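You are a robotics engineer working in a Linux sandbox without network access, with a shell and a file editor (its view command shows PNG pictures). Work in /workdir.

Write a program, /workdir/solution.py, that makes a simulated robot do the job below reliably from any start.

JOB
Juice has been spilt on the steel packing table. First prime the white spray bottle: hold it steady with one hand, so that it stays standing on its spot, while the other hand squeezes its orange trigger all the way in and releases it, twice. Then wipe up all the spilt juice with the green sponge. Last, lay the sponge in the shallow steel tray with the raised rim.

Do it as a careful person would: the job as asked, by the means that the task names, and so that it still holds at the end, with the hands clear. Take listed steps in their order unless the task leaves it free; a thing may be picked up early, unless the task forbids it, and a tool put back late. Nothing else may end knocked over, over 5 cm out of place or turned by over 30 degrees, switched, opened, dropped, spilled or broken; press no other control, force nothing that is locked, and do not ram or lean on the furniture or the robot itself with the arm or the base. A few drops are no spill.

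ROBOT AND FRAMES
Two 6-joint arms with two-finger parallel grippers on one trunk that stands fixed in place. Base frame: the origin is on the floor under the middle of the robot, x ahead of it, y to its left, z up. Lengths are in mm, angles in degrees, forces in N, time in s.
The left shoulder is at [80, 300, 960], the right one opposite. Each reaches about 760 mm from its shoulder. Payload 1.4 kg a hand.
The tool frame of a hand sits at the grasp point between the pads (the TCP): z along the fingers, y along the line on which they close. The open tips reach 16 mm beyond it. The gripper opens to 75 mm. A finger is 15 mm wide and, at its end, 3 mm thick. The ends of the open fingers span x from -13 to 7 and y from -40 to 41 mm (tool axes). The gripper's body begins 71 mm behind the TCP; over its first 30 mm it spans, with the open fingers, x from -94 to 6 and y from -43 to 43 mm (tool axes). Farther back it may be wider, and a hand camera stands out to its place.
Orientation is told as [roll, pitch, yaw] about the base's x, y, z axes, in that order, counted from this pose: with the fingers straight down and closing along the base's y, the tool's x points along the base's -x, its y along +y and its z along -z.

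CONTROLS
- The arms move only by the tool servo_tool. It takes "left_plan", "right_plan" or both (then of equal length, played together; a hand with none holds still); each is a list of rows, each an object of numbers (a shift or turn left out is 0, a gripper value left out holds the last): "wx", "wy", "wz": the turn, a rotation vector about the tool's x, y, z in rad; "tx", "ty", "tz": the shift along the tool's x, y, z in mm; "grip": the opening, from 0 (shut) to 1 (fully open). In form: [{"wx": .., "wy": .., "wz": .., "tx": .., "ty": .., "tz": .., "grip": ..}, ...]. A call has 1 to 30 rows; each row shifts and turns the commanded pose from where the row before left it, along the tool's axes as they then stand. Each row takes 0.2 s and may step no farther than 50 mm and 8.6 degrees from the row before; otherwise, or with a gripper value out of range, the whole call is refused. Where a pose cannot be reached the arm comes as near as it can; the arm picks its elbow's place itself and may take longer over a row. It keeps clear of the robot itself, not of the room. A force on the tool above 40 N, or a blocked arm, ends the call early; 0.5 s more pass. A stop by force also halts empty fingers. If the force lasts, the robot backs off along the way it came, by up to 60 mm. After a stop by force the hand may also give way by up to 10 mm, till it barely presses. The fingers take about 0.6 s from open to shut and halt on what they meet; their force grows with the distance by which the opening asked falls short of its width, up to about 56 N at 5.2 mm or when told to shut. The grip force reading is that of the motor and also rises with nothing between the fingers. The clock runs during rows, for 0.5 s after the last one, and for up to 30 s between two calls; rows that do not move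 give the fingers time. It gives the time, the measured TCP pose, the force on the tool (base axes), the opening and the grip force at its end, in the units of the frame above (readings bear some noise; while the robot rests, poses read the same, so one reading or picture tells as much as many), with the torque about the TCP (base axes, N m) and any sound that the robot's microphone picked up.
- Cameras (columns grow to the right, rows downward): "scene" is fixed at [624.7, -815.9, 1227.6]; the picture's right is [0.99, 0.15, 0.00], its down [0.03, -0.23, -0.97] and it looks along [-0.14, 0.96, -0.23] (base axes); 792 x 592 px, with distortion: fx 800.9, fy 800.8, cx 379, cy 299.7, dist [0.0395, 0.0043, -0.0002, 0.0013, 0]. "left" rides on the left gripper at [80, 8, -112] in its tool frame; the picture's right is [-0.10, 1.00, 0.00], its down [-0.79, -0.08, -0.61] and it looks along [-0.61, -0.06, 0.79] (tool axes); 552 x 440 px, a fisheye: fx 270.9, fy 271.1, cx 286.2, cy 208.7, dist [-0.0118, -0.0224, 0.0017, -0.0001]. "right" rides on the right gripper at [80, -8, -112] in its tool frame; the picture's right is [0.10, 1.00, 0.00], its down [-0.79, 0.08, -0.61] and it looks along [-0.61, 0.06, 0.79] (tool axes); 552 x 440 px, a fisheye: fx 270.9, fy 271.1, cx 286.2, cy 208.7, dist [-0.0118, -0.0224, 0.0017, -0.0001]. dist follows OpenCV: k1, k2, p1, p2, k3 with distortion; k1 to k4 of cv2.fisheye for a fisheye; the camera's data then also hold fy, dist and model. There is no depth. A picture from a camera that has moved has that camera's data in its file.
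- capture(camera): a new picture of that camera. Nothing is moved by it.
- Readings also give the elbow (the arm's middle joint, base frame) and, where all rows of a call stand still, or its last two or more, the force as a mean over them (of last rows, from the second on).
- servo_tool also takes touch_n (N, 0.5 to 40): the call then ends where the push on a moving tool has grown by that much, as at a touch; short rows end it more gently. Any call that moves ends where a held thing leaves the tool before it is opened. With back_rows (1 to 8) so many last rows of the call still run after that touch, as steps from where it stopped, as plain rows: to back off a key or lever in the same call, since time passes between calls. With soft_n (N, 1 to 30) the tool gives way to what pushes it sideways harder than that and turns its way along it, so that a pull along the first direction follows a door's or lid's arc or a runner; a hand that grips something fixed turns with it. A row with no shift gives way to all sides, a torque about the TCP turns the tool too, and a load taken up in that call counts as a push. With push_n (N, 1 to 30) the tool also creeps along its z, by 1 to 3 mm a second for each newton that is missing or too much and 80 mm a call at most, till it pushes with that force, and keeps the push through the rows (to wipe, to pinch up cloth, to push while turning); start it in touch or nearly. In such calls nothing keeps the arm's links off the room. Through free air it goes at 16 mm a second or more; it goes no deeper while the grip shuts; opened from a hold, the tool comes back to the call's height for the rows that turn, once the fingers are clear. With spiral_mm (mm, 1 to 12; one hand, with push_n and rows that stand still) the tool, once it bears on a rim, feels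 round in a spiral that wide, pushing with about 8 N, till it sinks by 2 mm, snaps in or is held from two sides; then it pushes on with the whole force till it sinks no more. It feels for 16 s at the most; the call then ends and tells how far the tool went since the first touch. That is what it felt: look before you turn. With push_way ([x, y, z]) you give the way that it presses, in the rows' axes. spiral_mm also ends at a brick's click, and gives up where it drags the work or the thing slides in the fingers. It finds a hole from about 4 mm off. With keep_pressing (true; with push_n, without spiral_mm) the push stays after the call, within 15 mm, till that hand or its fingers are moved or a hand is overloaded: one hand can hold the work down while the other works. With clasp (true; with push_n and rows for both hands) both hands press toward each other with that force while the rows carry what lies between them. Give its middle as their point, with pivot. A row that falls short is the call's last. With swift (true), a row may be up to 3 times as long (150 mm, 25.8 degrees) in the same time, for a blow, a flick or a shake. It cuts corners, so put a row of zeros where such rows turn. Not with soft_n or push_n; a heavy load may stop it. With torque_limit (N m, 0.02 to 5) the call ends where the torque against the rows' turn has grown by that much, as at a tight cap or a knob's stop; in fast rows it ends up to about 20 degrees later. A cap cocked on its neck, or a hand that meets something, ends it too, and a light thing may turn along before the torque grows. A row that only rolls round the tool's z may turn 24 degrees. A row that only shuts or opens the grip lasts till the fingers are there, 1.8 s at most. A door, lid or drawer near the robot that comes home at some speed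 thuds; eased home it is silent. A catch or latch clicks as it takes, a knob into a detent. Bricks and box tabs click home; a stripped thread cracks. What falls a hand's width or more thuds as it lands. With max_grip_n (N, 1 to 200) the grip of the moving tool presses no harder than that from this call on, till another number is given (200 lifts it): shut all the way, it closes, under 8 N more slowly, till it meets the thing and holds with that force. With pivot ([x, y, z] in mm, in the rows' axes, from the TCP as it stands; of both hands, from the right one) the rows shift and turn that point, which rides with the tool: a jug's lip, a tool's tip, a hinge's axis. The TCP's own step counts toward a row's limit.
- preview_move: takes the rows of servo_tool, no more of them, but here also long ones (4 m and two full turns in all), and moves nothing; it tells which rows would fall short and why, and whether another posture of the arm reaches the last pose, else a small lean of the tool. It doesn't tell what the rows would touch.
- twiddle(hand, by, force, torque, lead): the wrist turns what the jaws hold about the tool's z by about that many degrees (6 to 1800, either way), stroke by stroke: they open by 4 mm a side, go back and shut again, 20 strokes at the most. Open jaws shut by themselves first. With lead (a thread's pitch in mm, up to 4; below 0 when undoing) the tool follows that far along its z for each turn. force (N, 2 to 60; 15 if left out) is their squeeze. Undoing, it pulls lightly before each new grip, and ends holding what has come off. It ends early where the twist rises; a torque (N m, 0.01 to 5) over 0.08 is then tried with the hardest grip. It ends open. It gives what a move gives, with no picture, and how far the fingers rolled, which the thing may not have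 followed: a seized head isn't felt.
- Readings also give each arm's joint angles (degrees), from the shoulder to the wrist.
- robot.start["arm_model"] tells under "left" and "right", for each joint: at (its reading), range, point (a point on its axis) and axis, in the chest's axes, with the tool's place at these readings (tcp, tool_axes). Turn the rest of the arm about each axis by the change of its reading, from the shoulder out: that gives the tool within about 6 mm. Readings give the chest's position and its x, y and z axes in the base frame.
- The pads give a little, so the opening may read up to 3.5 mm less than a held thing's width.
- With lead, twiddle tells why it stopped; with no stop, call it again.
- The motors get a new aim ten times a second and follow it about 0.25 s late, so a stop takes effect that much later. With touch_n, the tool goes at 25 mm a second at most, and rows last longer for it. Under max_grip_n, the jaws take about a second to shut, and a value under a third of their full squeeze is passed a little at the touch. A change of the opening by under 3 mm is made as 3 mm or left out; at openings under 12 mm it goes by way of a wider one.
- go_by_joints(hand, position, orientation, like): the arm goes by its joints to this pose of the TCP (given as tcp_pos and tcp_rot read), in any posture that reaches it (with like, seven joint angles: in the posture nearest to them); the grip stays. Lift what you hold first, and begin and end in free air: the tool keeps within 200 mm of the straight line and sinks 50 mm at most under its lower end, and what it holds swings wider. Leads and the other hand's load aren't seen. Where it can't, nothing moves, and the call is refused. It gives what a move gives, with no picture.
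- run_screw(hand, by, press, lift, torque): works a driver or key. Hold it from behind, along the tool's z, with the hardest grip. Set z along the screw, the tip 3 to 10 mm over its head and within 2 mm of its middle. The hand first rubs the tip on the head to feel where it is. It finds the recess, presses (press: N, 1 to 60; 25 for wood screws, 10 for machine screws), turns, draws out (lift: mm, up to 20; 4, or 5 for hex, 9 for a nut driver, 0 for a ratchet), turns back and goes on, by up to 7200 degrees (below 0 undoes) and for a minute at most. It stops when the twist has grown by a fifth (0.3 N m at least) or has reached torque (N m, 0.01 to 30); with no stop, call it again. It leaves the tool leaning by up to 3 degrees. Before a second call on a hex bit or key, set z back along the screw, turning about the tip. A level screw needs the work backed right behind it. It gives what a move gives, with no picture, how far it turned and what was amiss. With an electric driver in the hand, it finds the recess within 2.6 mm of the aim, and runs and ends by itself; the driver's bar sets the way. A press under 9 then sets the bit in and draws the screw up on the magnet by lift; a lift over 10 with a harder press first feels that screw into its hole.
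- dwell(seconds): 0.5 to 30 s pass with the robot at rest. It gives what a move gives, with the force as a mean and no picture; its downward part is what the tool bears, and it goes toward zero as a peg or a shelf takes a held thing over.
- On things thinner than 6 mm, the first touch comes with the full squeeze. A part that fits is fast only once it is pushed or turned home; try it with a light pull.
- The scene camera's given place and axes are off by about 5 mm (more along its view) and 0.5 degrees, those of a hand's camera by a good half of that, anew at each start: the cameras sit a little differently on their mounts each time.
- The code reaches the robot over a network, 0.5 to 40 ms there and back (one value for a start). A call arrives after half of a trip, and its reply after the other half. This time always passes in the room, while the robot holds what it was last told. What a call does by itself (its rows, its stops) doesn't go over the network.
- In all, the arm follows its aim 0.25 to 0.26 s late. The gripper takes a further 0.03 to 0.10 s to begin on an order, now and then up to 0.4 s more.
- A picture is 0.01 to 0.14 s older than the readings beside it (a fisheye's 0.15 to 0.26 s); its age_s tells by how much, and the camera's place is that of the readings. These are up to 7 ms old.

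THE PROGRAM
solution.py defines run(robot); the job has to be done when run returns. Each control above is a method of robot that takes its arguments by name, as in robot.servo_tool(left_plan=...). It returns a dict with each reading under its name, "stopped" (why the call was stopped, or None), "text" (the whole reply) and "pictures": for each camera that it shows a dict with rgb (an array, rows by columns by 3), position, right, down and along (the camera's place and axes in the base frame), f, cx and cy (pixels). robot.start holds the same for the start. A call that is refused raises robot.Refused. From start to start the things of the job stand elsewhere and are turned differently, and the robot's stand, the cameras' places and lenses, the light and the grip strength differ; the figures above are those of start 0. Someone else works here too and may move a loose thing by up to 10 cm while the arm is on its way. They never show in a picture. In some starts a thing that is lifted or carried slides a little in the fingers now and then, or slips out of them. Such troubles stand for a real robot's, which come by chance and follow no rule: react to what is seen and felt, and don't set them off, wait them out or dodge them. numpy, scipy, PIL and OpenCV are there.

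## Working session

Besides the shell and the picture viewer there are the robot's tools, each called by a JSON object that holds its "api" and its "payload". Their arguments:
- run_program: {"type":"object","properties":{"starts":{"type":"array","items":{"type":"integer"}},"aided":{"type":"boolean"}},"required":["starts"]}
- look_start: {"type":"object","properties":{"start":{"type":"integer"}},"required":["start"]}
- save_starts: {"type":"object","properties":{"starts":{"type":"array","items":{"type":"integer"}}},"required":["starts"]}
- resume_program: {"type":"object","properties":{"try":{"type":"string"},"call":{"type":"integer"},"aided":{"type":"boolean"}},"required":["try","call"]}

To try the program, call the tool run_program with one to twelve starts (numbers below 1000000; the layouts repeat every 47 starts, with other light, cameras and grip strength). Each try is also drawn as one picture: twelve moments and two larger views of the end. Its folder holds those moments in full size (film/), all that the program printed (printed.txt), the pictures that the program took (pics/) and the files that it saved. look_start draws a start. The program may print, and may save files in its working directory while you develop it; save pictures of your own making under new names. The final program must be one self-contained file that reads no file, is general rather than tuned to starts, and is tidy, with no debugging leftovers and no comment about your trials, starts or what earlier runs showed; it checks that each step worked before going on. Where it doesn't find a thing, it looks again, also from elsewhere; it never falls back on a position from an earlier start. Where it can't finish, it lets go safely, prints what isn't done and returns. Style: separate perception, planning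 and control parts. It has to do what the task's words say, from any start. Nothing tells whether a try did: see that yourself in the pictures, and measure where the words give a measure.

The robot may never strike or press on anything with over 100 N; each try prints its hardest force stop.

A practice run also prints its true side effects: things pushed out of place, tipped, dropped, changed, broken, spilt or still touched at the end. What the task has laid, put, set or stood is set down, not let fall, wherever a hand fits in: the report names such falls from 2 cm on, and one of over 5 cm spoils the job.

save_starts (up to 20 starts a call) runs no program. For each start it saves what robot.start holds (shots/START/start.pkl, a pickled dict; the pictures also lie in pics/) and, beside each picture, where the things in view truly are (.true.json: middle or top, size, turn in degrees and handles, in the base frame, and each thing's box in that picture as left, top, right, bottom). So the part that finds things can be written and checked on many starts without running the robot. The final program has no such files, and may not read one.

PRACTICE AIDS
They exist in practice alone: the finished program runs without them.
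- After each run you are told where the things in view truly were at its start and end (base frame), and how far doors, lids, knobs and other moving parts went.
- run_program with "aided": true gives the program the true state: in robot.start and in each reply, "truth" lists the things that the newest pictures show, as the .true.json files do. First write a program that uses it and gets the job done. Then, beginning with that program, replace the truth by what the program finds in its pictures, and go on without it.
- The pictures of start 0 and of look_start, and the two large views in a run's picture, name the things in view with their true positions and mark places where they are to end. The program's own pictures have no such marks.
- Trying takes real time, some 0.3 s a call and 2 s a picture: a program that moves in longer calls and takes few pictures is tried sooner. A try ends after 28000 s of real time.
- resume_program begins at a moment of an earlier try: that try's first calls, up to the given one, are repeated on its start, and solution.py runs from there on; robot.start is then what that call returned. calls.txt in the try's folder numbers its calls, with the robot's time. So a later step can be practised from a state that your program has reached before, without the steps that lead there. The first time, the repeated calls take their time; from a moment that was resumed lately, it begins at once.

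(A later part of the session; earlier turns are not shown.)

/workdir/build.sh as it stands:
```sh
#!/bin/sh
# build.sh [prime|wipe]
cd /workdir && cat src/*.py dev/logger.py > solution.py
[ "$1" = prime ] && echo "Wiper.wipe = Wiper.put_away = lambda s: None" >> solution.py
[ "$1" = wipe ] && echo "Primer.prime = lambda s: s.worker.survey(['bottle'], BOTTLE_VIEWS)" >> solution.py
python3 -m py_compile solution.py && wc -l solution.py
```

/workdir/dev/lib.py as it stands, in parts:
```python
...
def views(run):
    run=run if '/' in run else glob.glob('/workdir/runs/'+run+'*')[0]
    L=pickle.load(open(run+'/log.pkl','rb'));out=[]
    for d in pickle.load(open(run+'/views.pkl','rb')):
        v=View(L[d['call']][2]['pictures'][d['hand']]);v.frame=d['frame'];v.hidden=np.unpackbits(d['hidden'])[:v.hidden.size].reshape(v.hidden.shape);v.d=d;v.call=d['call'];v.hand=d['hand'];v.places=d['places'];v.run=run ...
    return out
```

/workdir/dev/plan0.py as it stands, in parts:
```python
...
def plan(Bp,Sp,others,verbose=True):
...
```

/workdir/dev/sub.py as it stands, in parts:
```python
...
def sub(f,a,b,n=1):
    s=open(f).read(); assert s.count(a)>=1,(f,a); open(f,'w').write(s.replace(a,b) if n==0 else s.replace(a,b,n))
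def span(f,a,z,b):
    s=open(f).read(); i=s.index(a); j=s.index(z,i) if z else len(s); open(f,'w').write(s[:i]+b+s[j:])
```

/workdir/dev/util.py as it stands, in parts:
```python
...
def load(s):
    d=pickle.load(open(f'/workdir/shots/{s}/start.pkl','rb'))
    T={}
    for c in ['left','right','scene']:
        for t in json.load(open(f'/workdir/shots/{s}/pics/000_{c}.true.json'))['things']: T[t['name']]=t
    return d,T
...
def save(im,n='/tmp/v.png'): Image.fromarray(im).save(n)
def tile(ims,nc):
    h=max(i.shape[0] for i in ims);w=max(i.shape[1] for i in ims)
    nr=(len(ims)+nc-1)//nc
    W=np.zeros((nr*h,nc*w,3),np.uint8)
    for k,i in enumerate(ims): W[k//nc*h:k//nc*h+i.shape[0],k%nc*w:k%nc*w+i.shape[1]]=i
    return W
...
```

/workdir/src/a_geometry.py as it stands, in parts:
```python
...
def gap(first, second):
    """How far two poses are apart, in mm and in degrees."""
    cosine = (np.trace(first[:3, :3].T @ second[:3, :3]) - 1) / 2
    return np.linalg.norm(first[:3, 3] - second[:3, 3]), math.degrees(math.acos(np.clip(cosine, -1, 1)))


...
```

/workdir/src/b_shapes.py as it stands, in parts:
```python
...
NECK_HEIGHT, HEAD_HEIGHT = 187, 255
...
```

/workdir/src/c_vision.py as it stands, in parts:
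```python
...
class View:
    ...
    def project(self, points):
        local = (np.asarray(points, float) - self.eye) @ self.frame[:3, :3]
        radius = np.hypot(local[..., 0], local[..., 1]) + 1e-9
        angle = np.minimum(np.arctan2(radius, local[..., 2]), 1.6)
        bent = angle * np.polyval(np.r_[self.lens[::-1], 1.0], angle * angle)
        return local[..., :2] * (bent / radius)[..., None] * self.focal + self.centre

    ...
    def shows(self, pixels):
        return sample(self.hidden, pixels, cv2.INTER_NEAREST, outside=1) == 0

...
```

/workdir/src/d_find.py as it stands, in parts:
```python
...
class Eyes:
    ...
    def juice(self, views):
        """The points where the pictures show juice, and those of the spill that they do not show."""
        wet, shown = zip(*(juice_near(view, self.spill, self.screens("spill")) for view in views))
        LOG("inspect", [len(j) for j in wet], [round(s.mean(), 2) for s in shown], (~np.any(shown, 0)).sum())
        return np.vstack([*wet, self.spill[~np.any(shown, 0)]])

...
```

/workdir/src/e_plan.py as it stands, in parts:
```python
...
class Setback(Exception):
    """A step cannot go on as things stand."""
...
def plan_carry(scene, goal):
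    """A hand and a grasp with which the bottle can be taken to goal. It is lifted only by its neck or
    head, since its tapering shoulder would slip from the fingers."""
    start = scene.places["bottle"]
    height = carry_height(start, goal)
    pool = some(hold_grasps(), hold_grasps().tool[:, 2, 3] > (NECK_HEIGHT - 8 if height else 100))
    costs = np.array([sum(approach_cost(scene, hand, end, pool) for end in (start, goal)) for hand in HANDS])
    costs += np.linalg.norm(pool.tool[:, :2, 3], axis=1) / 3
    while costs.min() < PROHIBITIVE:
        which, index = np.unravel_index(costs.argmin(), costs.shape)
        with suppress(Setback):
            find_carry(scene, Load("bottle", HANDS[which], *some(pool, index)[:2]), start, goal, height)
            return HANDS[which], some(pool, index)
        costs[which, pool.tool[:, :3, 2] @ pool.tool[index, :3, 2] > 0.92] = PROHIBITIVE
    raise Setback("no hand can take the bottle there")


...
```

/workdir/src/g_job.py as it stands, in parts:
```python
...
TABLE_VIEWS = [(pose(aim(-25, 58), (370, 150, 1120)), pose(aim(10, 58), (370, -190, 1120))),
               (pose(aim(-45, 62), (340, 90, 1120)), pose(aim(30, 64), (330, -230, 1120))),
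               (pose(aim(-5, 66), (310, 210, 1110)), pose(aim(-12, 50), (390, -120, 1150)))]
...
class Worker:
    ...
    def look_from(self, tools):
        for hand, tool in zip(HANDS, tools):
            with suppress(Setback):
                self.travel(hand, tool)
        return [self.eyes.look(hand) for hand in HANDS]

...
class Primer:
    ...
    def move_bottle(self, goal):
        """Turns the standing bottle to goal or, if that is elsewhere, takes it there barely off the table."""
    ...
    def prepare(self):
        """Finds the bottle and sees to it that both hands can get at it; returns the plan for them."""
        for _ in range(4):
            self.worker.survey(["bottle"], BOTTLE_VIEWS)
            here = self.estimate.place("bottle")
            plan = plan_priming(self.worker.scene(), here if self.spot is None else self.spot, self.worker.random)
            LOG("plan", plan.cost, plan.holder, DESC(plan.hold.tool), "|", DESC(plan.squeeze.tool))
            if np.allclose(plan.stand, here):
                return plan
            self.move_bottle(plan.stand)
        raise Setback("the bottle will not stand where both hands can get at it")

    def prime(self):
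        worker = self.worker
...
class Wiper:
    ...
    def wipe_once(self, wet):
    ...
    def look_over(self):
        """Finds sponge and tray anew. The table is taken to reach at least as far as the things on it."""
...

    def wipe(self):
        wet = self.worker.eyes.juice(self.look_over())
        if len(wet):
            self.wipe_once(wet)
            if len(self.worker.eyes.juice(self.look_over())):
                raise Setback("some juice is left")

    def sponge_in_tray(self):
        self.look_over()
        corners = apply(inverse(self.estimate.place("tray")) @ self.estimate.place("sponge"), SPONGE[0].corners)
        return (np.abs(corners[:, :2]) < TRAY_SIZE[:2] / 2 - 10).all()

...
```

```bash
cd /workdir && cat src/c_vision.py dev/logger.py dev/sub.py
```

```text
# =============================================================================
# PERCEPTION
# =============================================================================

class View:
    """One picture of a hand's fisheye camera, the camera's pose and what the robot hides in it."""

    def __init__(self, picture):
        self.rgb = np.ascontiguousarray(np.asarray(picture["rgb"])[..., :3])
        self.size = np.array(self.rgb.shape[1::-1])
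        self.focal = np.array([picture["f"], picture["fy"]], float)
        self.centre = np.array([picture["cx"], picture["cy"]], float)
        self.lens = np.asarray(picture["dist"], float)[:4]
        axes = np.column_stack([picture["right"], picture["down"], picture["along"]])
        self.frame = pose(Rotation.from_matrix(axes).as_matrix(), picture["position"])
        rows, columns = np.indices(self.rgb.shape[:2])
        self.hidden = (np.hypot(columns - self.centre[0], rows - self.centre[1]) > 1.03 * self.focal[0]).astype(np.uint8)
        self.colours = colour_maps(self.rgb)

    @property
    def eye(self):
        return self.frame[:3, 3]

    def project(self, points):
        local = (np.asarray(points, float) - self.eye) @ self.frame[:3, :3]
        radius = np.hypot(local[..., 0], local[..., 1]) + 1e-9
        angle = np.minimum(np.arctan2(radius, local[..., 2]), 1.6)
        bent = angle * np.polyval(np.r_[self.lens[::-1], 1.0], angle * angle)
        return local[..., :2] * (bent / radius)[..., None] * self.focal + self.centre

    def rays(self, pixels):
        flat = ((np.asarray(pixels, float) - self.centre) / self.focal).reshape(-1, 1, 2)
        flat = cv2.fisheye.undistortPoints(flat, np.eye(3), self.lens)
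        return unit(np.column_stack([flat[:, 0], np.ones(len(flat))])) @ self.frame[:3, :3].T

    def on_level(self, pixels, z):
        """Where the pixels' rays meet the level plane at z; far away for rays that do not descend."""
        rays = self.rays(pixels)
        return self.eye + rays * ((z - self.eye[2]) / np.minimum(rays[:, 2], -1e-4))[:, None]

    def shows(self, pixels):
        return sample(self.hidden, pixels, cv2.INTER_NEAREST, outside=1) == 0

    def hide(self, centres, radii):
        """Marks the balls' images as hidden."""
        offsets = centres - self.eye
        distance = np.linalg.norm(offsets, axis=1)
        ahead = (offsets @ self.frame[:3, 2] > 0.3 * distance) & (distance > radii + 40)
        if not ahead.any():
            return
        first = unit(np.cross(offsets[ahead], self.frame[:3, 0]))
        second = unit(np.cross(offsets[ahead], first))
        ring = oval(0, 1, 1, count=12)
        rims = ring[:, 0, None] * first[:, None] + ring[:, 1, None] * second[:, None]
        for rim in self.project(centres[ahead, None] + radii[ahead, None, None] * rims):
            cv2.fillPoly(self.hidden, [rim.round().astype(np.int32)], 1)


def sample(image, pixels, how=cv2.INTER_LINEAR, outside=None):
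    """The image's values at pixels (..., 2)."""
    pixels = np.asarray(pixels, np.float32)
    if pixels.size == 0:
        return np.zeros(pixels.shape[:-1] + image.shape[2:], image.dtype)
    grid = np.ascontiguousarray(pixels.reshape((-1,) + pixels.shape[-2:]))
    border = cv2.BORDER_REPLICATE if outside is None else cv2.BORDER_CONSTANT
    values = cv2.remap(image, grid, None, how, borderMode=border, borderValue=outside or 0)
    return values.reshape(pixels.shape[:-1] + image.shape[2:])


def colour_maps(rgb):
    """How much each pixel has of each named colour, with the camera's cast taken out."""
    image = cv2.GaussianBlur(rgb.astype(np.float32), (0, 0), 0.7)
    top, bottom = image.max(2), image.min(2)
    grey = (top > 50) & (top < 240) & (top - bottom < 0.3 * top)
    if grey.sum() > 500:
        shares = image[grey] / image[grey].mean(1, keepdims=True)
        image /= np.median(shares, axis=0)
    red, green, blue = np.moveaxis(image, -1, 0)
    light = image.mean(2)
    return {"orange": (2 * red - 1.5 * green - 0.5 * blue) / (red + 60),
            "green": (2 * green - 1.4 * red - 0.6 * blue) / (green + 30) - np.maximum(blue - green, 0) / 15,
            "blue": (blue - red) / (blue + 30) - np.maximum(green - blue, 0) / 40,
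            "yellow": np.log(red + 40) - 0.5 * np.log(blue + 40),
            "white": np.log(blue + 40),
            "dark": -0.6 * np.log(image.max(2) + 40),
            "light": np.log(light + 20),
            "any": np.log(image + 40)}


# ----- the room's straight edges tell how a camera is truly turned -----

def straight_edges(view):
    """Straight edges in a picture, as the rays through their two ends."""
    focal, half = 0.9 * view.focal[0], (0.75 * view.size).astype(int)
    x, y = np.meshgrid(np.arange(-half[0], half[0]), np.arange(-half[1], half[1]))
    pixels = view.project(apply(view.frame, np.dstack([x, y, np.full(x.shape, focal)])))
    grey = cv2.createCLAHE(2.0, (4, 4)).apply(cv2.cvtColor(view.rgb, cv2.COLOR_RGB2GRAY))
    found = cv2.createLineSegmentDetector().detect(sample(grey, pixels))[0]
    if found is None:
        return np.zeros((0, 2, 3))
    ends = found.reshape(-1, 2, 2) - half
    ends = unit(np.dstack([ends, np.full(ends.shape[:2], focal)])) @ view.frame[:3, :3].T
    along = ends[:, :1] + np.linspace(0.05, 0.95, 7)[:, None] * (ends[:, 1:] - ends[:, :1])
    seen = view.shows(view.project(view.eye + along)).mean(1) > 0.7
    return ends[seen & (np.linalg.norm(ends[:, 0] - ends[:, 1], axis=1) * view.focal[0] > 12)]


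def square_up(view, doubt):
    """The turn (a rotation vector) that lines the picture's edges up with the room's axes, and its
    information matrix. doubt is how far off the camera may be about each axis, in degrees."""
    ends = straight_edges(view)
    if len(ends) < 8:
        return np.zeros(3), np.zeros((3, 3))
    length = np.linalg.norm(ends[:, 0] - ends[:, 1], axis=1) * view.focal[0]
    normal, middle = unit(np.cross(ends[:, 0], ends[:, 1])), unit(ends.sum(1))
    noise = np.hypot(0.003, 0.45 / length)[:, None]
    prior = np.diag(1 / np.radians(np.broadcast_to(doubt, 3)) ** 2)

    def misfit(axes):
        lever = np.sqrt(np.maximum(1 - (middle @ axes) ** 2, 0.05))
        return normal @ axes / lever, lever

    steps = [np.radians(np.linspace(-2, 2, 15) * d) for d in np.broadcast_to(doubt, 3)]
    tries = np.stack(np.meshgrid(*steps), -1).reshape(-1, 3)
    error = np.abs(misfit(turn(-tries))[0]).min(-1)
    support = np.exp(-0.5 * error ** 2 / (noise[:, 0] ** 2 + 0.012 ** 2)) @ np.sqrt(length / 30)
    vector = tries[np.argmax(support - 0.5 * (tries @ prior * tries).sum(1))]
    information = np.zeros((3, 3))
    for slack in (0.012, 0.008, 0.005, 0.003, 0.0, 0.0, 0.0):
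        axes = turn(-vector)
        error, lever = misfit(axes)
        weight = np.exp(-0.5 * error ** 2 / (4 * noise ** 2 + slack ** 2)) / noise ** 2
        weight *= np.abs(error) <= np.abs(error).min(1, keepdims=True)
        slope = np.cross(normal[:, None], axes.T[None]) / lever[..., None]
        information = np.einsum("ea,eai,eaj->ij", weight, slope, slope)
        pull = np.einsum("ea,eai->i", weight * error, slope) + prior @ vector
        vector = vector - np.linalg.solve(information + prior, pull)
    return vector, information


# ----- fitting a shape's outline to the pictures -----

def outline(parts, eye, spacing, screens=()):
    """Points on the visible outlines of the parts as seen from eye, the outward direction at each
    and the index of its part. Screens are further parts that may hide them."""
    points, outward, owner = [], [], []
    for index, part in enumerate(parts):
        sight = unit(part.corners.mean(0) - eye)
        first = unit(np.cross(sight, (0.1, 0.2, 1.0)))
        rays = part.corners - eye
        flat = rays @ np.column_stack([first, np.cross(sight, first)]) / np.maximum(rays @ sight, 1.0)[:, None]
        ring = part.corners[cv2.convexHull(flat.astype(np.float32) * 1000, returnPoints=False)[:, 0]]
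        edges = np.roll(ring, -1, 0) - ring
        normals = np.cross(edges, unit(ring - eye))
        ends = np.r_[0, np.cumsum(np.linalg.norm(normals, axis=1))]
        marks = np.arange(spacing / 2, ends[-1], spacing)
        edge = np.searchsorted(ends, marks) - 1
        points.append(ring[edge] + edges[edge] * ((marks - ends[edge]) / np.diff(ends)[edge])[:, None])
        side = np.sign(((points[-1] - part.corners.mean(0)) * normals[edge]).sum(1))
        outward.append(unit(normals[edge]) * side[:, None])
        owner.append(np.full(len(marks), index))
    points, outward, owner = np.vstack(points), np.vstack(outward), np.concatenate(owner)
    colours = np.array([part.colour for part in parts])[owner]
    keep = np.ones(len(points), bool)
    for index, part in enumerate(parts):
        covered = part.entry(eye, points - outward - eye) < 0.995
        merged = np.isfinite(part.entry(eye, points + 1.5 * outward - eye)) & (
            (colours == part.colour) | (colours == "white"))
        keep &= (owner == index) | ~(covered | merged)
    for screen, frame in screens:
        origin = apply(frame, eye)
        keep &= screen.entry(origin, apply(frame, points) - origin) > 1
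    return points[keep], outward[keep], owner[keep]


def contrast(view, colours, inner, outer):
    """How clearly the picture changes from pixels inner to pixels outer (outline points, n, 2). A loss of
    the outline's own colour counts in full, any other change in part."""
    own = np.zeros(inner.shape[:2], np.float32)
    for colour in np.unique(colours):
        which = colours == colour
        own[which] = sample(view.colours[colour], inner[which]) - sample(view.colours[colour], outer[which])
    change = np.abs(sample(view.colours["any"], inner) - sample(view.colours["any"], outer)).max(-1)
    return np.maximum(own, np.minimum(0.4 * change, 0.12))


def nearest_edges(view, pixels, normals, colours, reach):
    """For each outline point, how far along its normal its colour ends, and how sharply."""
    steps = np.arange(-reach, reach + 0.01, 0.5)
    lines = pixels[:, None] + steps[:, None] * normals[:, None]
    drop = contrast(view, colours, lines - normals[:, None], lines + normals[:, None]) * view.shows(lines)
    peak = (drop[:, 1:-1] >= drop[:, :-2]) & (drop[:, 1:-1] > drop[:, 2:])
    merit = np.where(peak, np.minimum(drop[:, 1:-1], 0.3) * np.exp(-0.8 * (steps[1:-1] / reach) ** 2), 0)
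    row, best = np.arange(len(drop)), merit.argmax(1) + 1
    before, at, after = drop[row, best - 1], drop[row, best], drop[row, best + 1]
    offset = steps[best] + np.clip(0.25 * (before - after) / np.minimum(before - 2 * at + after, -1e-6), -0.5, 0.5)
    return offset, np.where(merit.max(1) > 0, at, 0)


class Sighting:
    """A shape fitted to a picture: its pose, that pose's covariance, and for each of its parts how
    many outline points the picture shows and how many of them lie on an edge."""

    def __init__(self, frame, covariance, shown, matched):
        self.frame, self.covariance, self.shown, self.matched = frame, covariance, shown, matched

    def share(self, parts=slice(None), least=20):
        return self.matched[parts].sum() / max(self.shown[parts].sum(), least)


def doubt_about(view, frame, thing=(20, 20, 0, 0, 0, 15), camera=(5, 0.3)):
    """The covariance of a thing's pose as seen from a camera, if the thing may be off so far along and
    about the base's axes, and the camera so far in place and turn (mm, degrees)."""
    lever = np.eye(6)
    lever[:3, 3:] = np.cross(np.eye(3), frame[:3, 3] - view.eye).T
    camera = np.repeat([camera[0], math.radians(camera[1])], 3)
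    return lever * camera ** 2 @ lever.T + np.diag(np.r_[thing[:3], np.radians(thing[3:])] ** 2)


def fit(view, parts, guess, doubt, reaches=(8, 6, 4, 3, 2, 2), screens=()):
    """Lays a shape's outline on the edges of a picture, from a guess with the covariance doubt.
    Screens are pairs of a part and its pose that may hide the shape."""
    colours = np.array([part.colour for part in parts])
    names = np.unique(colours)
    prior = np.eye(6 + len(names)) / 0.4 ** 2
    prior[:6, :6] = np.linalg.inv(doubt)
    state = np.zeros(len(prior))
    for reach in reaches:
        frame = nudged(guess, state[:6])
        eye = apply(inverse(frame), view.eye)
        spacing = np.clip(2.5 * np.linalg.norm(eye - parts[-1].corners[0]) / view.focal[0], 1.5, 5.0)
        points, outward, owner = outline(parts, eye, spacing, [(s, inverse(f) @ frame) for s, f in screens])
        points, outward = apply(frame, points), outward @ frame[:3, :3].T
        seen = view.shows(view.project(points))
        points, outward, owner = points[seen], outward[seen], owner[seen]
        pixels = view.project(points)
        tangent = unit(view.project(points + 0.1 * np.cross(outward, unit(points - view.eye))) - pixels)
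        normals = unit(view.project(points + 0.1 * outward) - pixels)
        normals = unit(normals - tangent * (normals * tangent).sum(1, keepdims=True))
        offset, sharpness = nearest_edges(view, pixels, normals, colours[owner], reach)
        rate = np.column_stack([((view.project(points + 0.1 * axis) - pixels) * normals).sum(1) * 10
                                for axis in np.eye(3)])
        swell = (colours[owner][:, None] == names).astype(float)
        slope = np.hstack([rate, np.cross(points - frame[:3, 3], rate), swell])
        error, weight = offset - swell @ state[6:], np.clip((sharpness - 0.02) / 0.06, 0, 1)
        step = np.zeros(len(state))
        for scale in (reach, 0.5 * reach, 0.3 * reach, 0.3 * reach):
            trust = 0.5 * weight / (1 + ((error - slope @ step) / max(scale, 0.8)) ** 2) ** 2
            information = slope.T * trust @ slope + prior
            step = np.linalg.solve(information, slope.T @ (trust * error) - prior @ state)
        state += step
    close = np.abs(error - slope @ step) < np.maximum(0.8 * np.linalg.norm(rate, axis=1), 1.0)
    matched = np.bincount(owner, weight * close, len(parts))
    return Sighting(nudged(guess, state[:6]), np.linalg.inv(information)[:6, :6],
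                    np.bincount(owner, minlength=len(parts)), matched)


def camera_mount(picture, tool):
    """The camera's pose on its hand, from the look of the open fingers, and how well they fit."""
    view = View(picture)
    view.frame = inverse(tool) @ view.frame
    view.hidden[round(view.centre[1] + 0.17 * view.focal[1]):] = 1
    doubt = doubt_about(view, pose(), np.zeros(6), (2.5, 0.3))
    fingers = fit(view, OPEN_FINGERS, pose(), doubt, (16, 12, 8, 6, 4, 3, 2))
    return inverse(fingers.frame) @ view.frame, fingers.share()

import pickle as _pickle, time as _time
class _Log:
    def __init__(s, robot):
        s._r = robot; s.start = robot.start; s.Refused = robot.Refused; s.log = [("start", {}, robot.start)]
    def __getattr__(s, name):
        f = getattr(s._r, name)
        def g(**kw):
            r = f(**kw); s.log.append((name, kw, r)); return r
        return g
    def dump(s):
        _pickle.dump([(a, b, dict(c)) for a, b, c in s.log], open("log.pkl", "wb"))
_inner_run = run
def run(robot):
    global _LOG
    _LOG = r = _Log(robot)
    try: _inner_run(r)
    finally:
        r.dump(); print("cpu", round(_time.process_time(), 1), "calls", len(r.log))
_LINES=[]
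def LOG(*a):
    np.set_printoptions(precision=1,suppress=True,linewidth=200,legacy='1.25')
    open("log.txt","a").write("%d %.0fs "%(len(_LOG.log)-1,[r for _,_,r in _LOG.log if "time_s" in r][-1]["time_s"])+" ".join(str(round(x,2)) if isinstance(x,float) else str(x) for x in a)+"\n")
_VIEWS=[]
_look0=Eyes.look
def _look(s,hand):
    v=_look0(s,hand);e=s.estimate
    _VIEWS.append(dict(call=len(_LOG.log)-1,hand=hand,frame=v.frame.copy(),hidden=np.packbits(v.hidden),places={n:e.place(n) for n in e.known},tools={h:s.arms.tool(h) for h in HANDS},state=e.state.copy(),spill=s.spill))
    _pickle.dump(_VIEWS,open("views.pkl","wb"))
    return v
Eyes.look=_look
def DESC(T): z=T[:3,2];return 'az%d dip%d r%d z%d'%(round(bearing(z)),round(-np.degrees(np.arcsin(z[2]))),round(np.degrees(abs(np.arcsin(T[2,1])))),T[2,3])
def TRUTH(tag,hand):
    if "truth" not in _LOG.start: return
    T={t['name']:t for t in _LOG.capture(camera=hand)["truth"]};o=[]
    b=T.get('spray bottle');t=T.get('third spray bottle trigger');g=T.get('sponge')
    if 'sponge' in tag:
        if g:o+=[np.array(g['centre']),g.get('top_z')]
    else:
        if b:o+=[np.array(b['centre']),'yaw',b.get('yaw'),'tilt',b.get('tilt'),'foot',b['foot_top_z'][0]]
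        if t:o+=['trig',t['now']]
    LOG("TRUTH",tag,*o)
P='/workdir/src/e_plan.py';C='/workdir/src/f_control.py';J='/workdir/src/g_job.py';S='/workdir/src/b_shapes.py';V='/workdir/src/c_vision.py';D='/workdir/src/d_find.py';A='/workdir/src/a_geometry.py'
def sub(f,a,b,n=1):
    s=open(f).read(); assert s.count(a)>=1,(f,a); open(f,'w').write(s.replace(a,b) if n==0 else s.replace(a,b,n))
def span(f,a,z,b):
    s=open(f).read(); i=s.index(a); j=s.index(z,i) if z else len(s); open(f,'w').write(s[:i]+b+s[j:])
```

```bash
cd /workdir && cat dev/lay.py dev/t7.py dev/sum.sh; ls; ls runs | tail -15
```

```text
from lib import *
o=[]
for s in range(47):
    G=truth(s);b=G['bottle'];p=b[:2,3]
    o.append((np.hypot(*(p-[60,-300])),'%d: dR%d dL%d yaw%d rel%s'%(s,np.hypot(*(p-[60,-300])),np.hypot(*(p-[60,300])),bearing(b[:3,0]),(b-G['sealer'])[:2,3].round().astype(int))))
print(' | '.join(x for _,x in sorted(o)))
from lib import *
import time,os
from multiprocessing import Pool
def desc(T): z=T[:3,2];return 'az%d dip%d r%d z%d'%(round(bearing(z)),round(-np.degrees(np.arcsin(z[2]))),round(np.degrees(abs(np.arcsin(T[2,1])))),T[2,3])
def job(s):
    G=truth(s);g=lattice(np.arange(-50,50,2),np.arange(-35,35,2),(0,));sp=G['sealer'][:3,3]+[-185,-42,0]+g[np.hypot(g[:,0]/52,g[:,1]/38)<1];sc=Scene(G,{h:np.zeros(6) for h in HANDS},sp);t=time.time();R=np.random.default_rng(int(os.environ.get('SEED',0)))
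    o='%d d%d '%(s,np.hypot(*(G['bottle'][:2,3]-[60,-300])))
    try:
        p=plan_priming(sc,G['bottle'],R)
        o+='%.1f %s H[%s] S[%s] %s'%(p.cost,p.holder[0],desc(p.hold.tool),desc(p.squeeze.tool),err(p.stand,G['bottle'])[[0,1,5]].round() if max(gap(p.stand,G['bottle']))>1 else '')
        if max(gap(p.stand,G['bottle']))>1:
            h,g=plan_carry(sc,p.stand);o+=' C%s[%s]'%(h[0],desc(g.tool))
    except Setback as e: o+=' !!'+str(e)
    return o+' %.0fs'%(time.time()-t)
if __name__=='__main__':
  for n in ('bottle','head','trigger','sponge','sealer','tray'):field(n)
  print(len(squeeze_grasps().cost),len(hold_grasps().cost))
  S=[int(a) for a in sys.argv[1:]] or sorted(range(47),key=lambda s:np.hypot(*(truth(s)['bottle'][:2,3]-[60,-300])))
  with Pool(2) as P:
    for o in P.imap(job,S):print(o,flush=True)
#!/bin/sh
# usage: sum.sh run pattern
for d in /workdir/runs/$1*; do echo "== $(basename $d)"; grep -E "$2" $d/log.txt | cut -c1-${3:-135}; done
__pycache__
build.sh
dev
old
pics
runs
shots
solution.py
src
start0
018_start85
018_start92
018_start93
019_start142
019_start146
019_start197
019_start201
019_start204
019_start207
019_start209
019_start211
019_start218
019_start221
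019_start73
019_start93
```

```bash
cd /workdir/dev && export OMP_NUM_THREADS=1 OPENBLAS_NUM_THREADS=1 && python3 lay.py && time python3 t7.py 0 3 5 9 13 14 19 21 35 6 11 38 46 24 26 30 33 34 41 1 12 15 22 39 42
```

```text
29: dR666 dL641 yaw-51 rel[-72  55] | 36: dR667 dL580 yaw-160 rel[-112  118] | 37: dR684 dL610 yaw-120 rel[-134  107] | 27: dR685 dL564 yaw178 rel[-116   53] | 7: dR685 dL592 yaw-1 rel[-95  76] | 16: dR688 dL595 yaw-19 rel[-142   77] | 4: dR693 dL495 yaw-68 rel[-169  124] | 2: dR695 dL571 yaw-169 rel[-157  158] | 25: dR697 dL523 yaw120 rel[-144  154] | 46: dR698 dL573 yaw95 rel[-155  110] | 18: dR699 dL566 yaw-70 rel[-160  168] | 28: dR702 dL518 yaw18 rel[-147  164] | 40: dR704 dL589 yaw-148 rel[-90 100] | 32: dR710 dL561 yaw-160 rel[-160  186] | 43: dR717 dL610 yaw60 rel[-120  145] | 23: dR718 dL533 yaw-18 rel[-130  170] | 14: dR719 dL550 yaw-94 rel[-166  105] | 17: dR723 dL682 yaw107 rel[-68  75] | 6: dR727 dL592 yaw7 rel[-130  126] | 45: dR728 dL551 yaw-10 rel[-163  166] | 20: dR733 dL539 yaw-174 rel[-172  182] | 44: dR733 dL578 yaw-151 rel[-139  146] | 3: dR735 dL610 yaw39 rel[-64 118] | 11: dR735 dL590 yaw-103 rel[-129  138] | 10: dR736 dL579 yaw34 rel[-88  99] | 31: dR741 dL601 yaw-53 rel[-118  184] | 38: dR748 dL591 yaw177 rel[-75 152] | 21: dR755 dL559 yaw13 rel[-150  191] | 8: dR761 dL611 yaw126 rel[-55  98] | 0: dR765 dL660 yaw119 rel[-66  52] | 9: dR768 dL721 yaw-171 rel[-73  85] | 13: dR771 dL619 yaw95 rel[-146  153] | 19: dR777 dL598 yaw-13 rel[-162  183] | 5: dR781 dL612 yaw-33 rel[-150  123] | 35: dR781 dL644 yaw81 rel[-73 140] | 34: dR782 dL665 yaw89 rel[-57  68] | 24: dR795 dL648 yaw53 rel[-66 153] | 30: dR803 dL713 yaw-106 rel[-64  41] | 33: dR816 dL678 yaw-135 rel[-86 149] | 12: dR818 dL652 yaw-22 rel[ 42 181] | 26: dR835 dL705 yaw75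 rel[-61 144] | 41: dR861 dL655 yaw153 rel[-49 188] | 42: dR899 dL767 yaw0 rel[ 56 160] | 15: dR905 dL770 yaw-169 rel[ 59 166] | 22: dR915 dL761 yaw21 rel[ 54 191] | 1: dR917 dL763 yaw8 rel[ 56 193] | 39: dR923 dL731 yaw-9 rel[ 28 192]
183 1809
0 d765 3.7 r H[az-10 dip0 r0 z135] S[az-97 dip0 r0 z196] [  0.   0. -60.] Cl[az-90 dip0 r0 z165] 1s
3 d735 3.4 r H[az0 dip0 r0 z135] S[az-90 dip-8 r0 z201] [ 0.  0. 30.] Cl[az-80 dip0 r0 z165] 1s
5 d781 2.5 r H[az0 dip0 r0 z135] S[az-97 dip-8 r0 z198] [ 0.  0. 75.] Cl[az0 dip0 r0 z150] 1s
9 d768 6.9 r H[az-180 dip-12 r0 z253] S[az90 dip-24 r0 z201] [ 0.  0. 30.] Cl[az120 dip0 r0 z150] 1s
13 d771 1.9 r H[az0 dip0 r0 z135] S[az-97 dip-8 r0 z198] [  0.   0. -45.] Cl[az-100 dip0 r0 z165] 1s
14 d719 2.0 l H[az0 dip12 r0 z121] S[az97 dip-8 r0 z198] [ 0.  0. 30.] Cl[az90 dip0 r0 z165] 2s
19 d777 5.7 r H[az10 dip0 r0 z120] S[az-90 dip0 r6 z194] [ 0.  0. 60.] Cl[az-40 dip-12 r0 z185] 1s
21 d755 2.1 r H[az0 dip12 r0 z106] S[az-97 dip-8 r0 z198] [ 0.  0. 45.] Cl[az-60 dip-12 r0 z185] 1s
35 d781 6.1 r H[az-10 dip0 r0 z135] S[az-90 dip0 r12 z204] [  0.   0. -30.] Cl[az-90 dip0 r0 z165] 0s
6 d727 10.9 r H[az10 dip12 r0 z136] S[az-83 dip0 r12 z200]  0s
11 d735 9.9 r H[az-180 dip0 r0 z120] S[az83 dip-16 r6 z199]  0s
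38 d748 2.6 l H[az-180 dip24 r0 z258] S[az-97 dip-16 r0 z202] [  0.   0. -30.] Cl[az-180 dip0 r0 z150] 1s
46 d698 9.0 l H[az-170 dip24 r0 z63] S[az-83 dip0 r12 z200]  0s
24 d795 3.1 r H[az0 dip0 r0 z135] S[az-90 dip-8 r0 z201] [-16.  -8. -15.] Cl[az-80 dip-12 r0 z185] 1s
26 d835 7.5 r H[az-10 dip0 r0 z120] S[az-97 dip-8 r0 z198] [-32. -24. -30.] Cl[az-80 dip0 r0 z187] 1s
30 d803 10.1 r H[az-170 dip0 r0 z120] S[az90 dip-16 r6 z200] [-16.   0. -45.] Cl[az100 dip-12 r0 z185] 2s
33 d816 9.1 r H[az-170 dip0 r0 z120] S[az90 dip-8 r12 z204] [-16. -16. -15.] Cl[az90 dip-12 r0 z185] 1s
34 d782 4.6 r H[az-10 dip0 r0 z135] S[az-97 dip0 r12 z204] [ -8.  -8. -30.] Cl[az-80 dip0 r0 z187] 1s
41 d861 2.6 l H[az-180 dip24 r0 z258] S[az-97 dip-16 r0 z202] [-100.  -60.    0.] Cl[az-180 dip-12 r0 z185] 3s
1 d917 2.7 r H[az0 dip0 r0 z135] S[az-97 dip-16 r0 z202] [-140.  -48.   30.] Cl[az-10 dip-12 r0 z253] 2s
12 d818 2.7 l H[az0 dip12 r0 z106] S[az90 dip-8 r12 z204] [-100.  -24.  -45.] Cl[az0 dip0 r0 z255] 3s
15 d905 2.3 l H[az-180 dip12 r0 z256] S[az-90 dip-16 r0 z202] [-160.  -60.  -45.] Cl[az-180 dip-24 r0 z251] 9s
22 d915 2.4 r H[az0 dip0 r0 z135] S[az-97 dip-16 r0 z202] [-140.  -48.   15.] Cl[az-20 dip-12 r0 z253] 1s
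39 d923 2.5 r H[az0 dip0 r0 z135] S[az-97 dip-8 r0 z198] [-120.  -80.   45.] Cl[az0 dip-12 r0 z253] 1s
42 d899 2.2 r H[az0 dip0 r0 z135] S[az-97 dip-16 r0 z202] [-140.  -24.   45.] Cl[az-10 dip-12 r0 z253] 2s
real	0m23.677s
user	0m41.321s
sys	0m0.342s
```

```bash
cd /workdir && cp -r src old/src_v4 && cd dev && export OMP_NUM_THREADS=1 OPENBLAS_NUM_THREADS=1 && python3 - <<'E'
from sub import *
sub(P,'''    """A hand and a grasp with which the bottle can be taken to goal. It is lifted only by its neck or
    head, since its tapering shoulder would slip from the fingers."""''','''    """A hand and a grasp with which the bottle can be taken to goal. It is taken by its neck or
    head, since its tapering shoulder would slip from the fingers."""''')
sub(P,"(NECK_HEIGHT - 8 if height else 100))","NECK_HEIGHT - 8)")
E
cat lib.py | head -30; cd .. && ./build.sh && cd dev && time python3 t7.py 0 3 5 9 13 14 19 21 35 6 11 38 46
```

```text
import sys,glob as _g
for _f in sorted(_g.glob('/workdir/src/[a-z]_*.py')): exec(compile(open(_f).read(),_f,'exec'))
from util import load,pics,snum,save,tile,allstarts,pickle,glob,rect,grid
np.set_printoptions(precision=1,suppress=True,linewidth=200)
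def rd(r,h): return pose(Rotation.from_euler('xyz',r[h+'_tcp_rot'],degrees=True).as_matrix()@FINGERS_DOWN,r[h+'_tcp_pos'])
def rq(r,h): return np.radians(np.delete(r[h+'_joint angles'],2))
def mkview(c,p,r):
    v=View(p)
    for h in HANDS:
        C,R=arm_balls(h,rq(r,h),r[h+'_width']);v.hide(C,R+(4 if h==c else 18))
    return v
def truth(s):
    d,T=load(s%47);b=T['spray bottle'];c=T['sponge']['centre'];t=T['shallow steel tray'];a=T['third spray bottle trigger']['axis']
    return dict(bottle=upright(*b['centre'][:2],900,bearing(a)-90)@shift(x=-2.2),sponge=upright(c[0],c[1],900,20),tray=upright(*t['centre'][:2],900,t['yaw']),sealer=upright(c[0]+283,c[1]-107,900,90))
def draw(v,items,sc=3,pad=25,box=None):
    im=cv2.resize(v.rgb,None,fx=sc,fy=sc,interpolation=cv2.INTER_CUBIC);A=[]
    for parts,F in items:
        P,_,o=outline(parts,apply(inverse(F),v.eye),max(1.2,2*np.linalg.norm(apply(F,parts[-1].corners[0])-v.eye)/v.focal[0]));px=v.project(apply(F,P));px=px[v.shows(px)];A.append(px)
        for x,y in px: cv2.circle(im,(int(round((x+.5)*sc-.5)),int(round((y+.5)*sc-.5))),1,(0,255,255) if parts[0].colour not in('blue','green') else (255,0,255),-1)
    A=np.vstack(A)
    if len(A) and pad is not None:
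        lo=np.maximum(A.min(0)-pad,0).astype(int)*sc;hi=(A.max(0)+pad).astype(int)*sc;im=im[lo[1]:hi[1],lo[0]:hi[0]]
    return im[::-1,::-1]
def err(F,G): return np.r_[F[:3,3]-G[:3,3],np.degrees(turn_vector(F[:3,:3]@G[:3,:3].T))]
def jac(h,q):
    T=forward(h,q)[0];return np.array([err(forward(h,q+1e-4*e)[0],T) for e in np.eye(6)]).T/np.degrees(1e-4)
def calview(c,p,r):
    v=mkview(c,p,r);w,I=square_up(v,np.eye(3),4. if c!='scene' else .6)
    if c=='scene': v.frame=pose(turn(w)@v.frame[:3,:3],v.eye);v.doubt=(6,.2);return v
    q=rq(r,c);T=forward(c,q)[0];M=inverse(T)@v.frame;dq=np.zeros(6)
1961 solution.py
183 1809
0 d765 3.7 r H[az-10 dip0 r0 z135] S[az-97 dip0 r0 z196] [  0.   0. -60.] Cl[az-90 dip0 r0 z187] 1s
3 d735 3.4 r H[az0 dip0 r0 z135] S[az-90 dip-8 r0 z201] [ 0.  0. 30.] Cl[az-80 dip0 r0 z187] 1s
5 d781 2.5 r H[az0 dip0 r0 z135] S[az-97 dip-8 r0 z198] [ 0.  0. 75.] Cl[az-10 dip-12 r0 z185] 0s
9 d768 6.9 r H[az-180 dip-12 r0 z253] S[az90 dip-24 r0 z201] [ 0.  0. 30.] Cr[az-180 dip-24 r0 z251] 1s
13 d771 1.9 r H[az0 dip0 r0 z135] S[az-97 dip-8 r0 z198] [  0.   0. -45.] Cl[az-80 dip0 r0 z187] 1s
14 d719 2.0 l H[az0 dip12 r0 z121] S[az97 dip-8 r0 z198] [ 0.  0. 30.] Cl[az80 dip0 r0 z187] 2s
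19 d777 5.7 r H[az10 dip0 r0 z120] S[az-90 dip0 r6 z194] [ 0.  0. 60.] Cl[az-40 dip-12 r0 z185] 0s
21 d755 2.1 r H[az0 dip12 r0 z106] S[az-97 dip-8 r0 z198] [ 0.  0. 45.] Cl[az-60 dip-12 r0 z185] 1s
35 d781 6.1 r H[az-10 dip0 r0 z135] S[az-90 dip0 r12 z204] [  0.   0. -30.] Cl[az-80 dip0 r0 z187] 0s
6 d727 10.9 r H[az10 dip12 r0 z136] S[az-83 dip0 r12 z200]  0s
11 d735 9.9 r H[az-180 dip0 r0 z120] S[az83 dip-16 r6 z199]  0s
38 d748 2.6 l H[az-180 dip24 r0 z258] S[az-97 dip-16 r0 z202] [  0.   0. -30.] Cl[az-180 dip0 r0 z187] 1s
46 d698 9.0 l H[az-170 dip24 r0 z63] S[az-83 dip0 r12 z200]  0s
real	0m8.148s
user	0m12.292s
sys	0m0.331s
```

```bash
cd /workdir/dev && cat show.py clean.py; grep -E "inspect|tray|spill" ../runs/019_start146/log.txt | head -20
```

```text
from lib import *
name=sys.argv[1];ims=[];n=sum(a.isdigit() for a in sys.argv[2:])
for c in sys.argv[2:]:
    if not c.isdigit(): V={v.call:v for v in views(c)};continue
    v=V[min(V,key=lambda k:abs(k-int(c)))];g=v.places[name];sh=SHAPES[name]
    s=fit_near(v,sh.parts,g,())
    print(v.call,round(s.share(),2),err(s.frame,g)[[0,1,2,5]],'tcp in thing',apply(inverse(s.frame),v.d['tools'][v.hand][:3,3]))
    ims.append(fitsz(draw(v,[(sh.parts,s.frame)],3,pad=45),1500//min(n,4),700 if n<5 else 440))
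save(tile(ims,min(len(ims),4)))
from lib import *
ims=[]
for run in sorted(sum([glob.glob('/workdir/runs/'+a+'*') for a in sys.argv[1:]],[])):
    V=views(run);sp=V[-1].d['spill'];c=sp.mean(0)
    x,y=np.meshgrid(np.arange(80,-80,-.8),np.arange(80,-80,-.8),indexing='ij');g=np.dstack([x+c[0],y+c[1],0*x+900])
    for v in (V[1],V[-2],V[-1]):
        im=sample(v.rgb,v.project(g),cv2.INTER_CUBIC).astype(float);m=np.median(im.reshape(-1,3),0)
        im=np.uint8(np.clip((im/m-1)*220+128,0,255));cv2.putText(im,run.split('start')[1]+v.hand[0],(3,14),0,.5,(255,0,0),1);ims.append(im)
save(tile(ims,9))
6 8s tray 0.36413383 [ 570. -116.] -1.0
6 8s spill 1335 [582.  -4. 900.] [680.  60. 900.]
133 188s astray 6.81 74.2
185 256s astray 7.62 1.33
189 267s tray 0.3487709 [ 566. -117.] -1.0
189 267s inspect [1560, 1346] [1.0, 0.99] 0
235 337s tray 0.34050038 [ 566. -114.] 1.5
235 337s inspect [0, 0] [0.7, 0.65] 54
237 337s tray 0.3368577 [ 567. -114.] 0.0
237 337s inspect [0, 0] [0.7, 0.66] 51
272 398s tray 0.35807768 [ 566. -115.] -1.0
272 398s inspect [0, 0] [0.66, 0.67] 89
274 398s tray 0.368339 [ 565. -114.] 1.0
274 398s inspect [0, 0] [0.66, 0.65] 95
311 455s tray 0.36390367 [ 564. -115.] 0.0
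311 455s inspect [0, 0] [0.72, 0.78] 53
313 455s tray 0.35506842 [ 564. -114.] -179.5
313 455s inspect [0, 0] [0.72, 0.75] 64
353 513s tray 0.36751866 [ 565. -114.] -1.0
353 513s inspect [0, 0] [0.67, 0.74] 87
```

```bash
cd /workdir/dev && export OMP_NUM_THREADS=1 OPENBLAS_NUM_THREADS=1 && cat > t22.py <<'E'
from lib import *
V={v.call:v for v in views('/workdir/runs/019_start146')}
ims=[]
for c in (234,235):
    v=V[c];im=v.rgb.copy()
    for x,y in v.project(v.d['spill'][::9]): cv2.circle(im,(int(x),int(y)),0,(255,0,0),-1)
    im[v.hidden>0]=im[v.hidden>0]*.6
    ims.append(im[::-1,::-1])
save(tile(ims,2))
E
python3 t22.py
```

```text
(no output)
```

View /tmp/v.png

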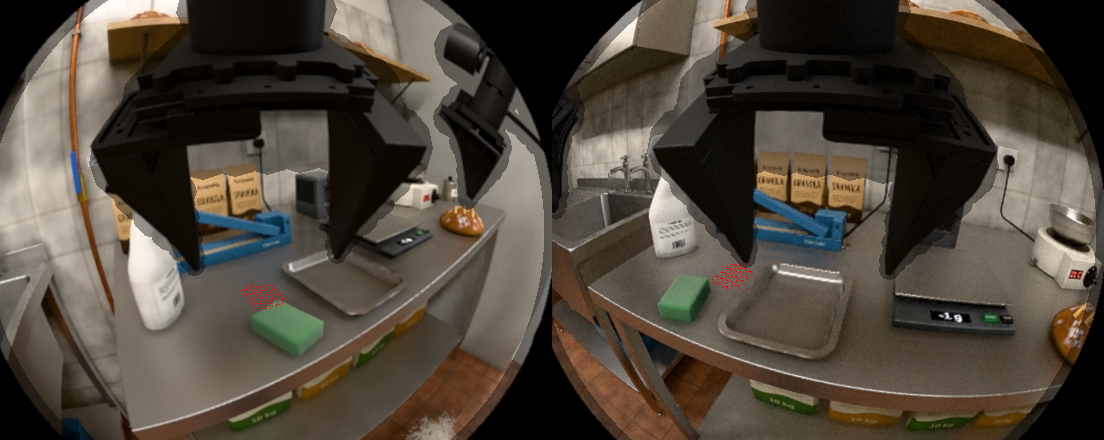

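```bash
cd /workdir/dev && python3 - <<'E'
from sub import *
sub(D,"        return np.vstack([*wet, self.spill[~np.any(shown, 0)]])","        return np.vstack(wet), self.spill[~np.any(shown, 0)]")
span(J,"    def wipe(self):","    def sponge_in_tray",'''    def wet_points(self):
        """Where juice shows. Parts of the spill that stay hidden from every side count as wet."""
        views, others = self.look_over(), TABLE_VIEWS[1:]
        wet, unseen = self.worker.eyes.juice(views)
        while len(unseen) and others:
            views += self.worker.look_from(others.pop(0))
            wet, unseen = self.worker.eyes.juice(views)
        return np.vstack([wet, unseen])

    def wipe(self):
        wet = self.wet_points()
        if len(wet):
            self.wipe_once(wet)
            if len(self.wet_points()):
                raise Setback("some juice is left")

''')
sub(J,'''                return plan
            self.move_bottle(plan.stand)''','''                return plan
            away, turned = gap(plan.stand, here)
            print(f"The two hands cannot both get at the bottle as it stands; for the priming it is "
                  f"moved by {away:.0f} mm and turned by {turned:.0f} degrees.")
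            self.move_bottle(plan.stand)''')
E
cd .. && ./build.sh && python3 - <<'E'
import json,glob
d=json.load(open(sorted(glob.glob('/workdir/shots/0/pics/*scene*.true.json'))[0]))
for t in (d if isinstance(d,list) else d.get('things',d)): print(str(t)[:260])
E
```

```text
1973 solution.py
{'name': 'spray bottle', 'centre': [696.0, 127.0, 1035.0], 'size': [111.0, 58.0, 270.0], 'yaw': -60.0, 'tilt': 0, 'foot_top_z': [900.0, 1170.0], 'box': [514, 160, 588, 402]}
{'name': 'third spray bottle trigger', 'centre': [678.0, 159.0, 1125.0], 'handles': [[674.0, 165.0, 1120.0]], 'moves': 'turns', 'axis': [-0.87, -0.49, 0.0], 'pivot': [680.0, 155.0, 1148.0], 'now': -0.0, 'shut_open': [0.0, 20.0], 'box': [530, 184, 546, 221]}
{'name': 'sponge', 'centre': [480.0, 180.0, 915.0], 'corners': [[511.0, 221.0, 917.0], [430.0, 192.0, 917.0], [449.0, 139.0, 917.0], [530.0, 168.0, 917.0]], 'top_z': 930.0, 'box': [339, 338, 414, 374]}
{'name': 'shallow steel tray', 'centre': [595.0, -175.0, 911.0], 'size': [200.0, 150.0, 22.0], 'yaw': 1.0, 'tilt': 0, 'foot_top_z': [900.0, 922.0], 'box': [311, 432, 583, 539]}
{'name': 'label scale print button', 'centre': [605.0, -438.0, 919.0], 'handles': [[605.0, -438.0, 922.0]], 'moves': 'slides', 'axis': [0.0, 0.0, -1.0], 'now': -0.0, 'shut_open': [0.0, 3.0]}
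{'name': 'label scale tare button', 'centre': [605.0, -472.0, 919.0], 'handles': [[605.0, -472.0, 922.0]], 'moves': 'slides', 'axis': [0.0, 0.0, -1.0], 'now': -0.0, 'shut_open': [0.0, 3.0]}
{'name': 'label scale', 'centre': [715.0, -380.0, 909.0], 'size': [220.0, 265.0, 18.0], 'yaw': -90.0, 'tilt': 0, 'foot_top_z': [900.0, 917.0], 'box': [411, 538, 488, 605]}
{'name': 'rye loaf', 'centre': [548.0, -650.0, 937.0], 'size': [165.0, 157.0, 75.0], 'yaw': 20.0, 'tilt': 0, 'foot_top_z': [900.0, 975.0]}
{'name': 'label scale pan', 'centre': [739.0, -380.0, 929.0], 'moves': 'slides', 'axis': [0.0, 0.0, -1.0], 'now': 0.2, 'shut_open': [0.0, 9.0], 'box': [486, 522, 795, 608]}
```

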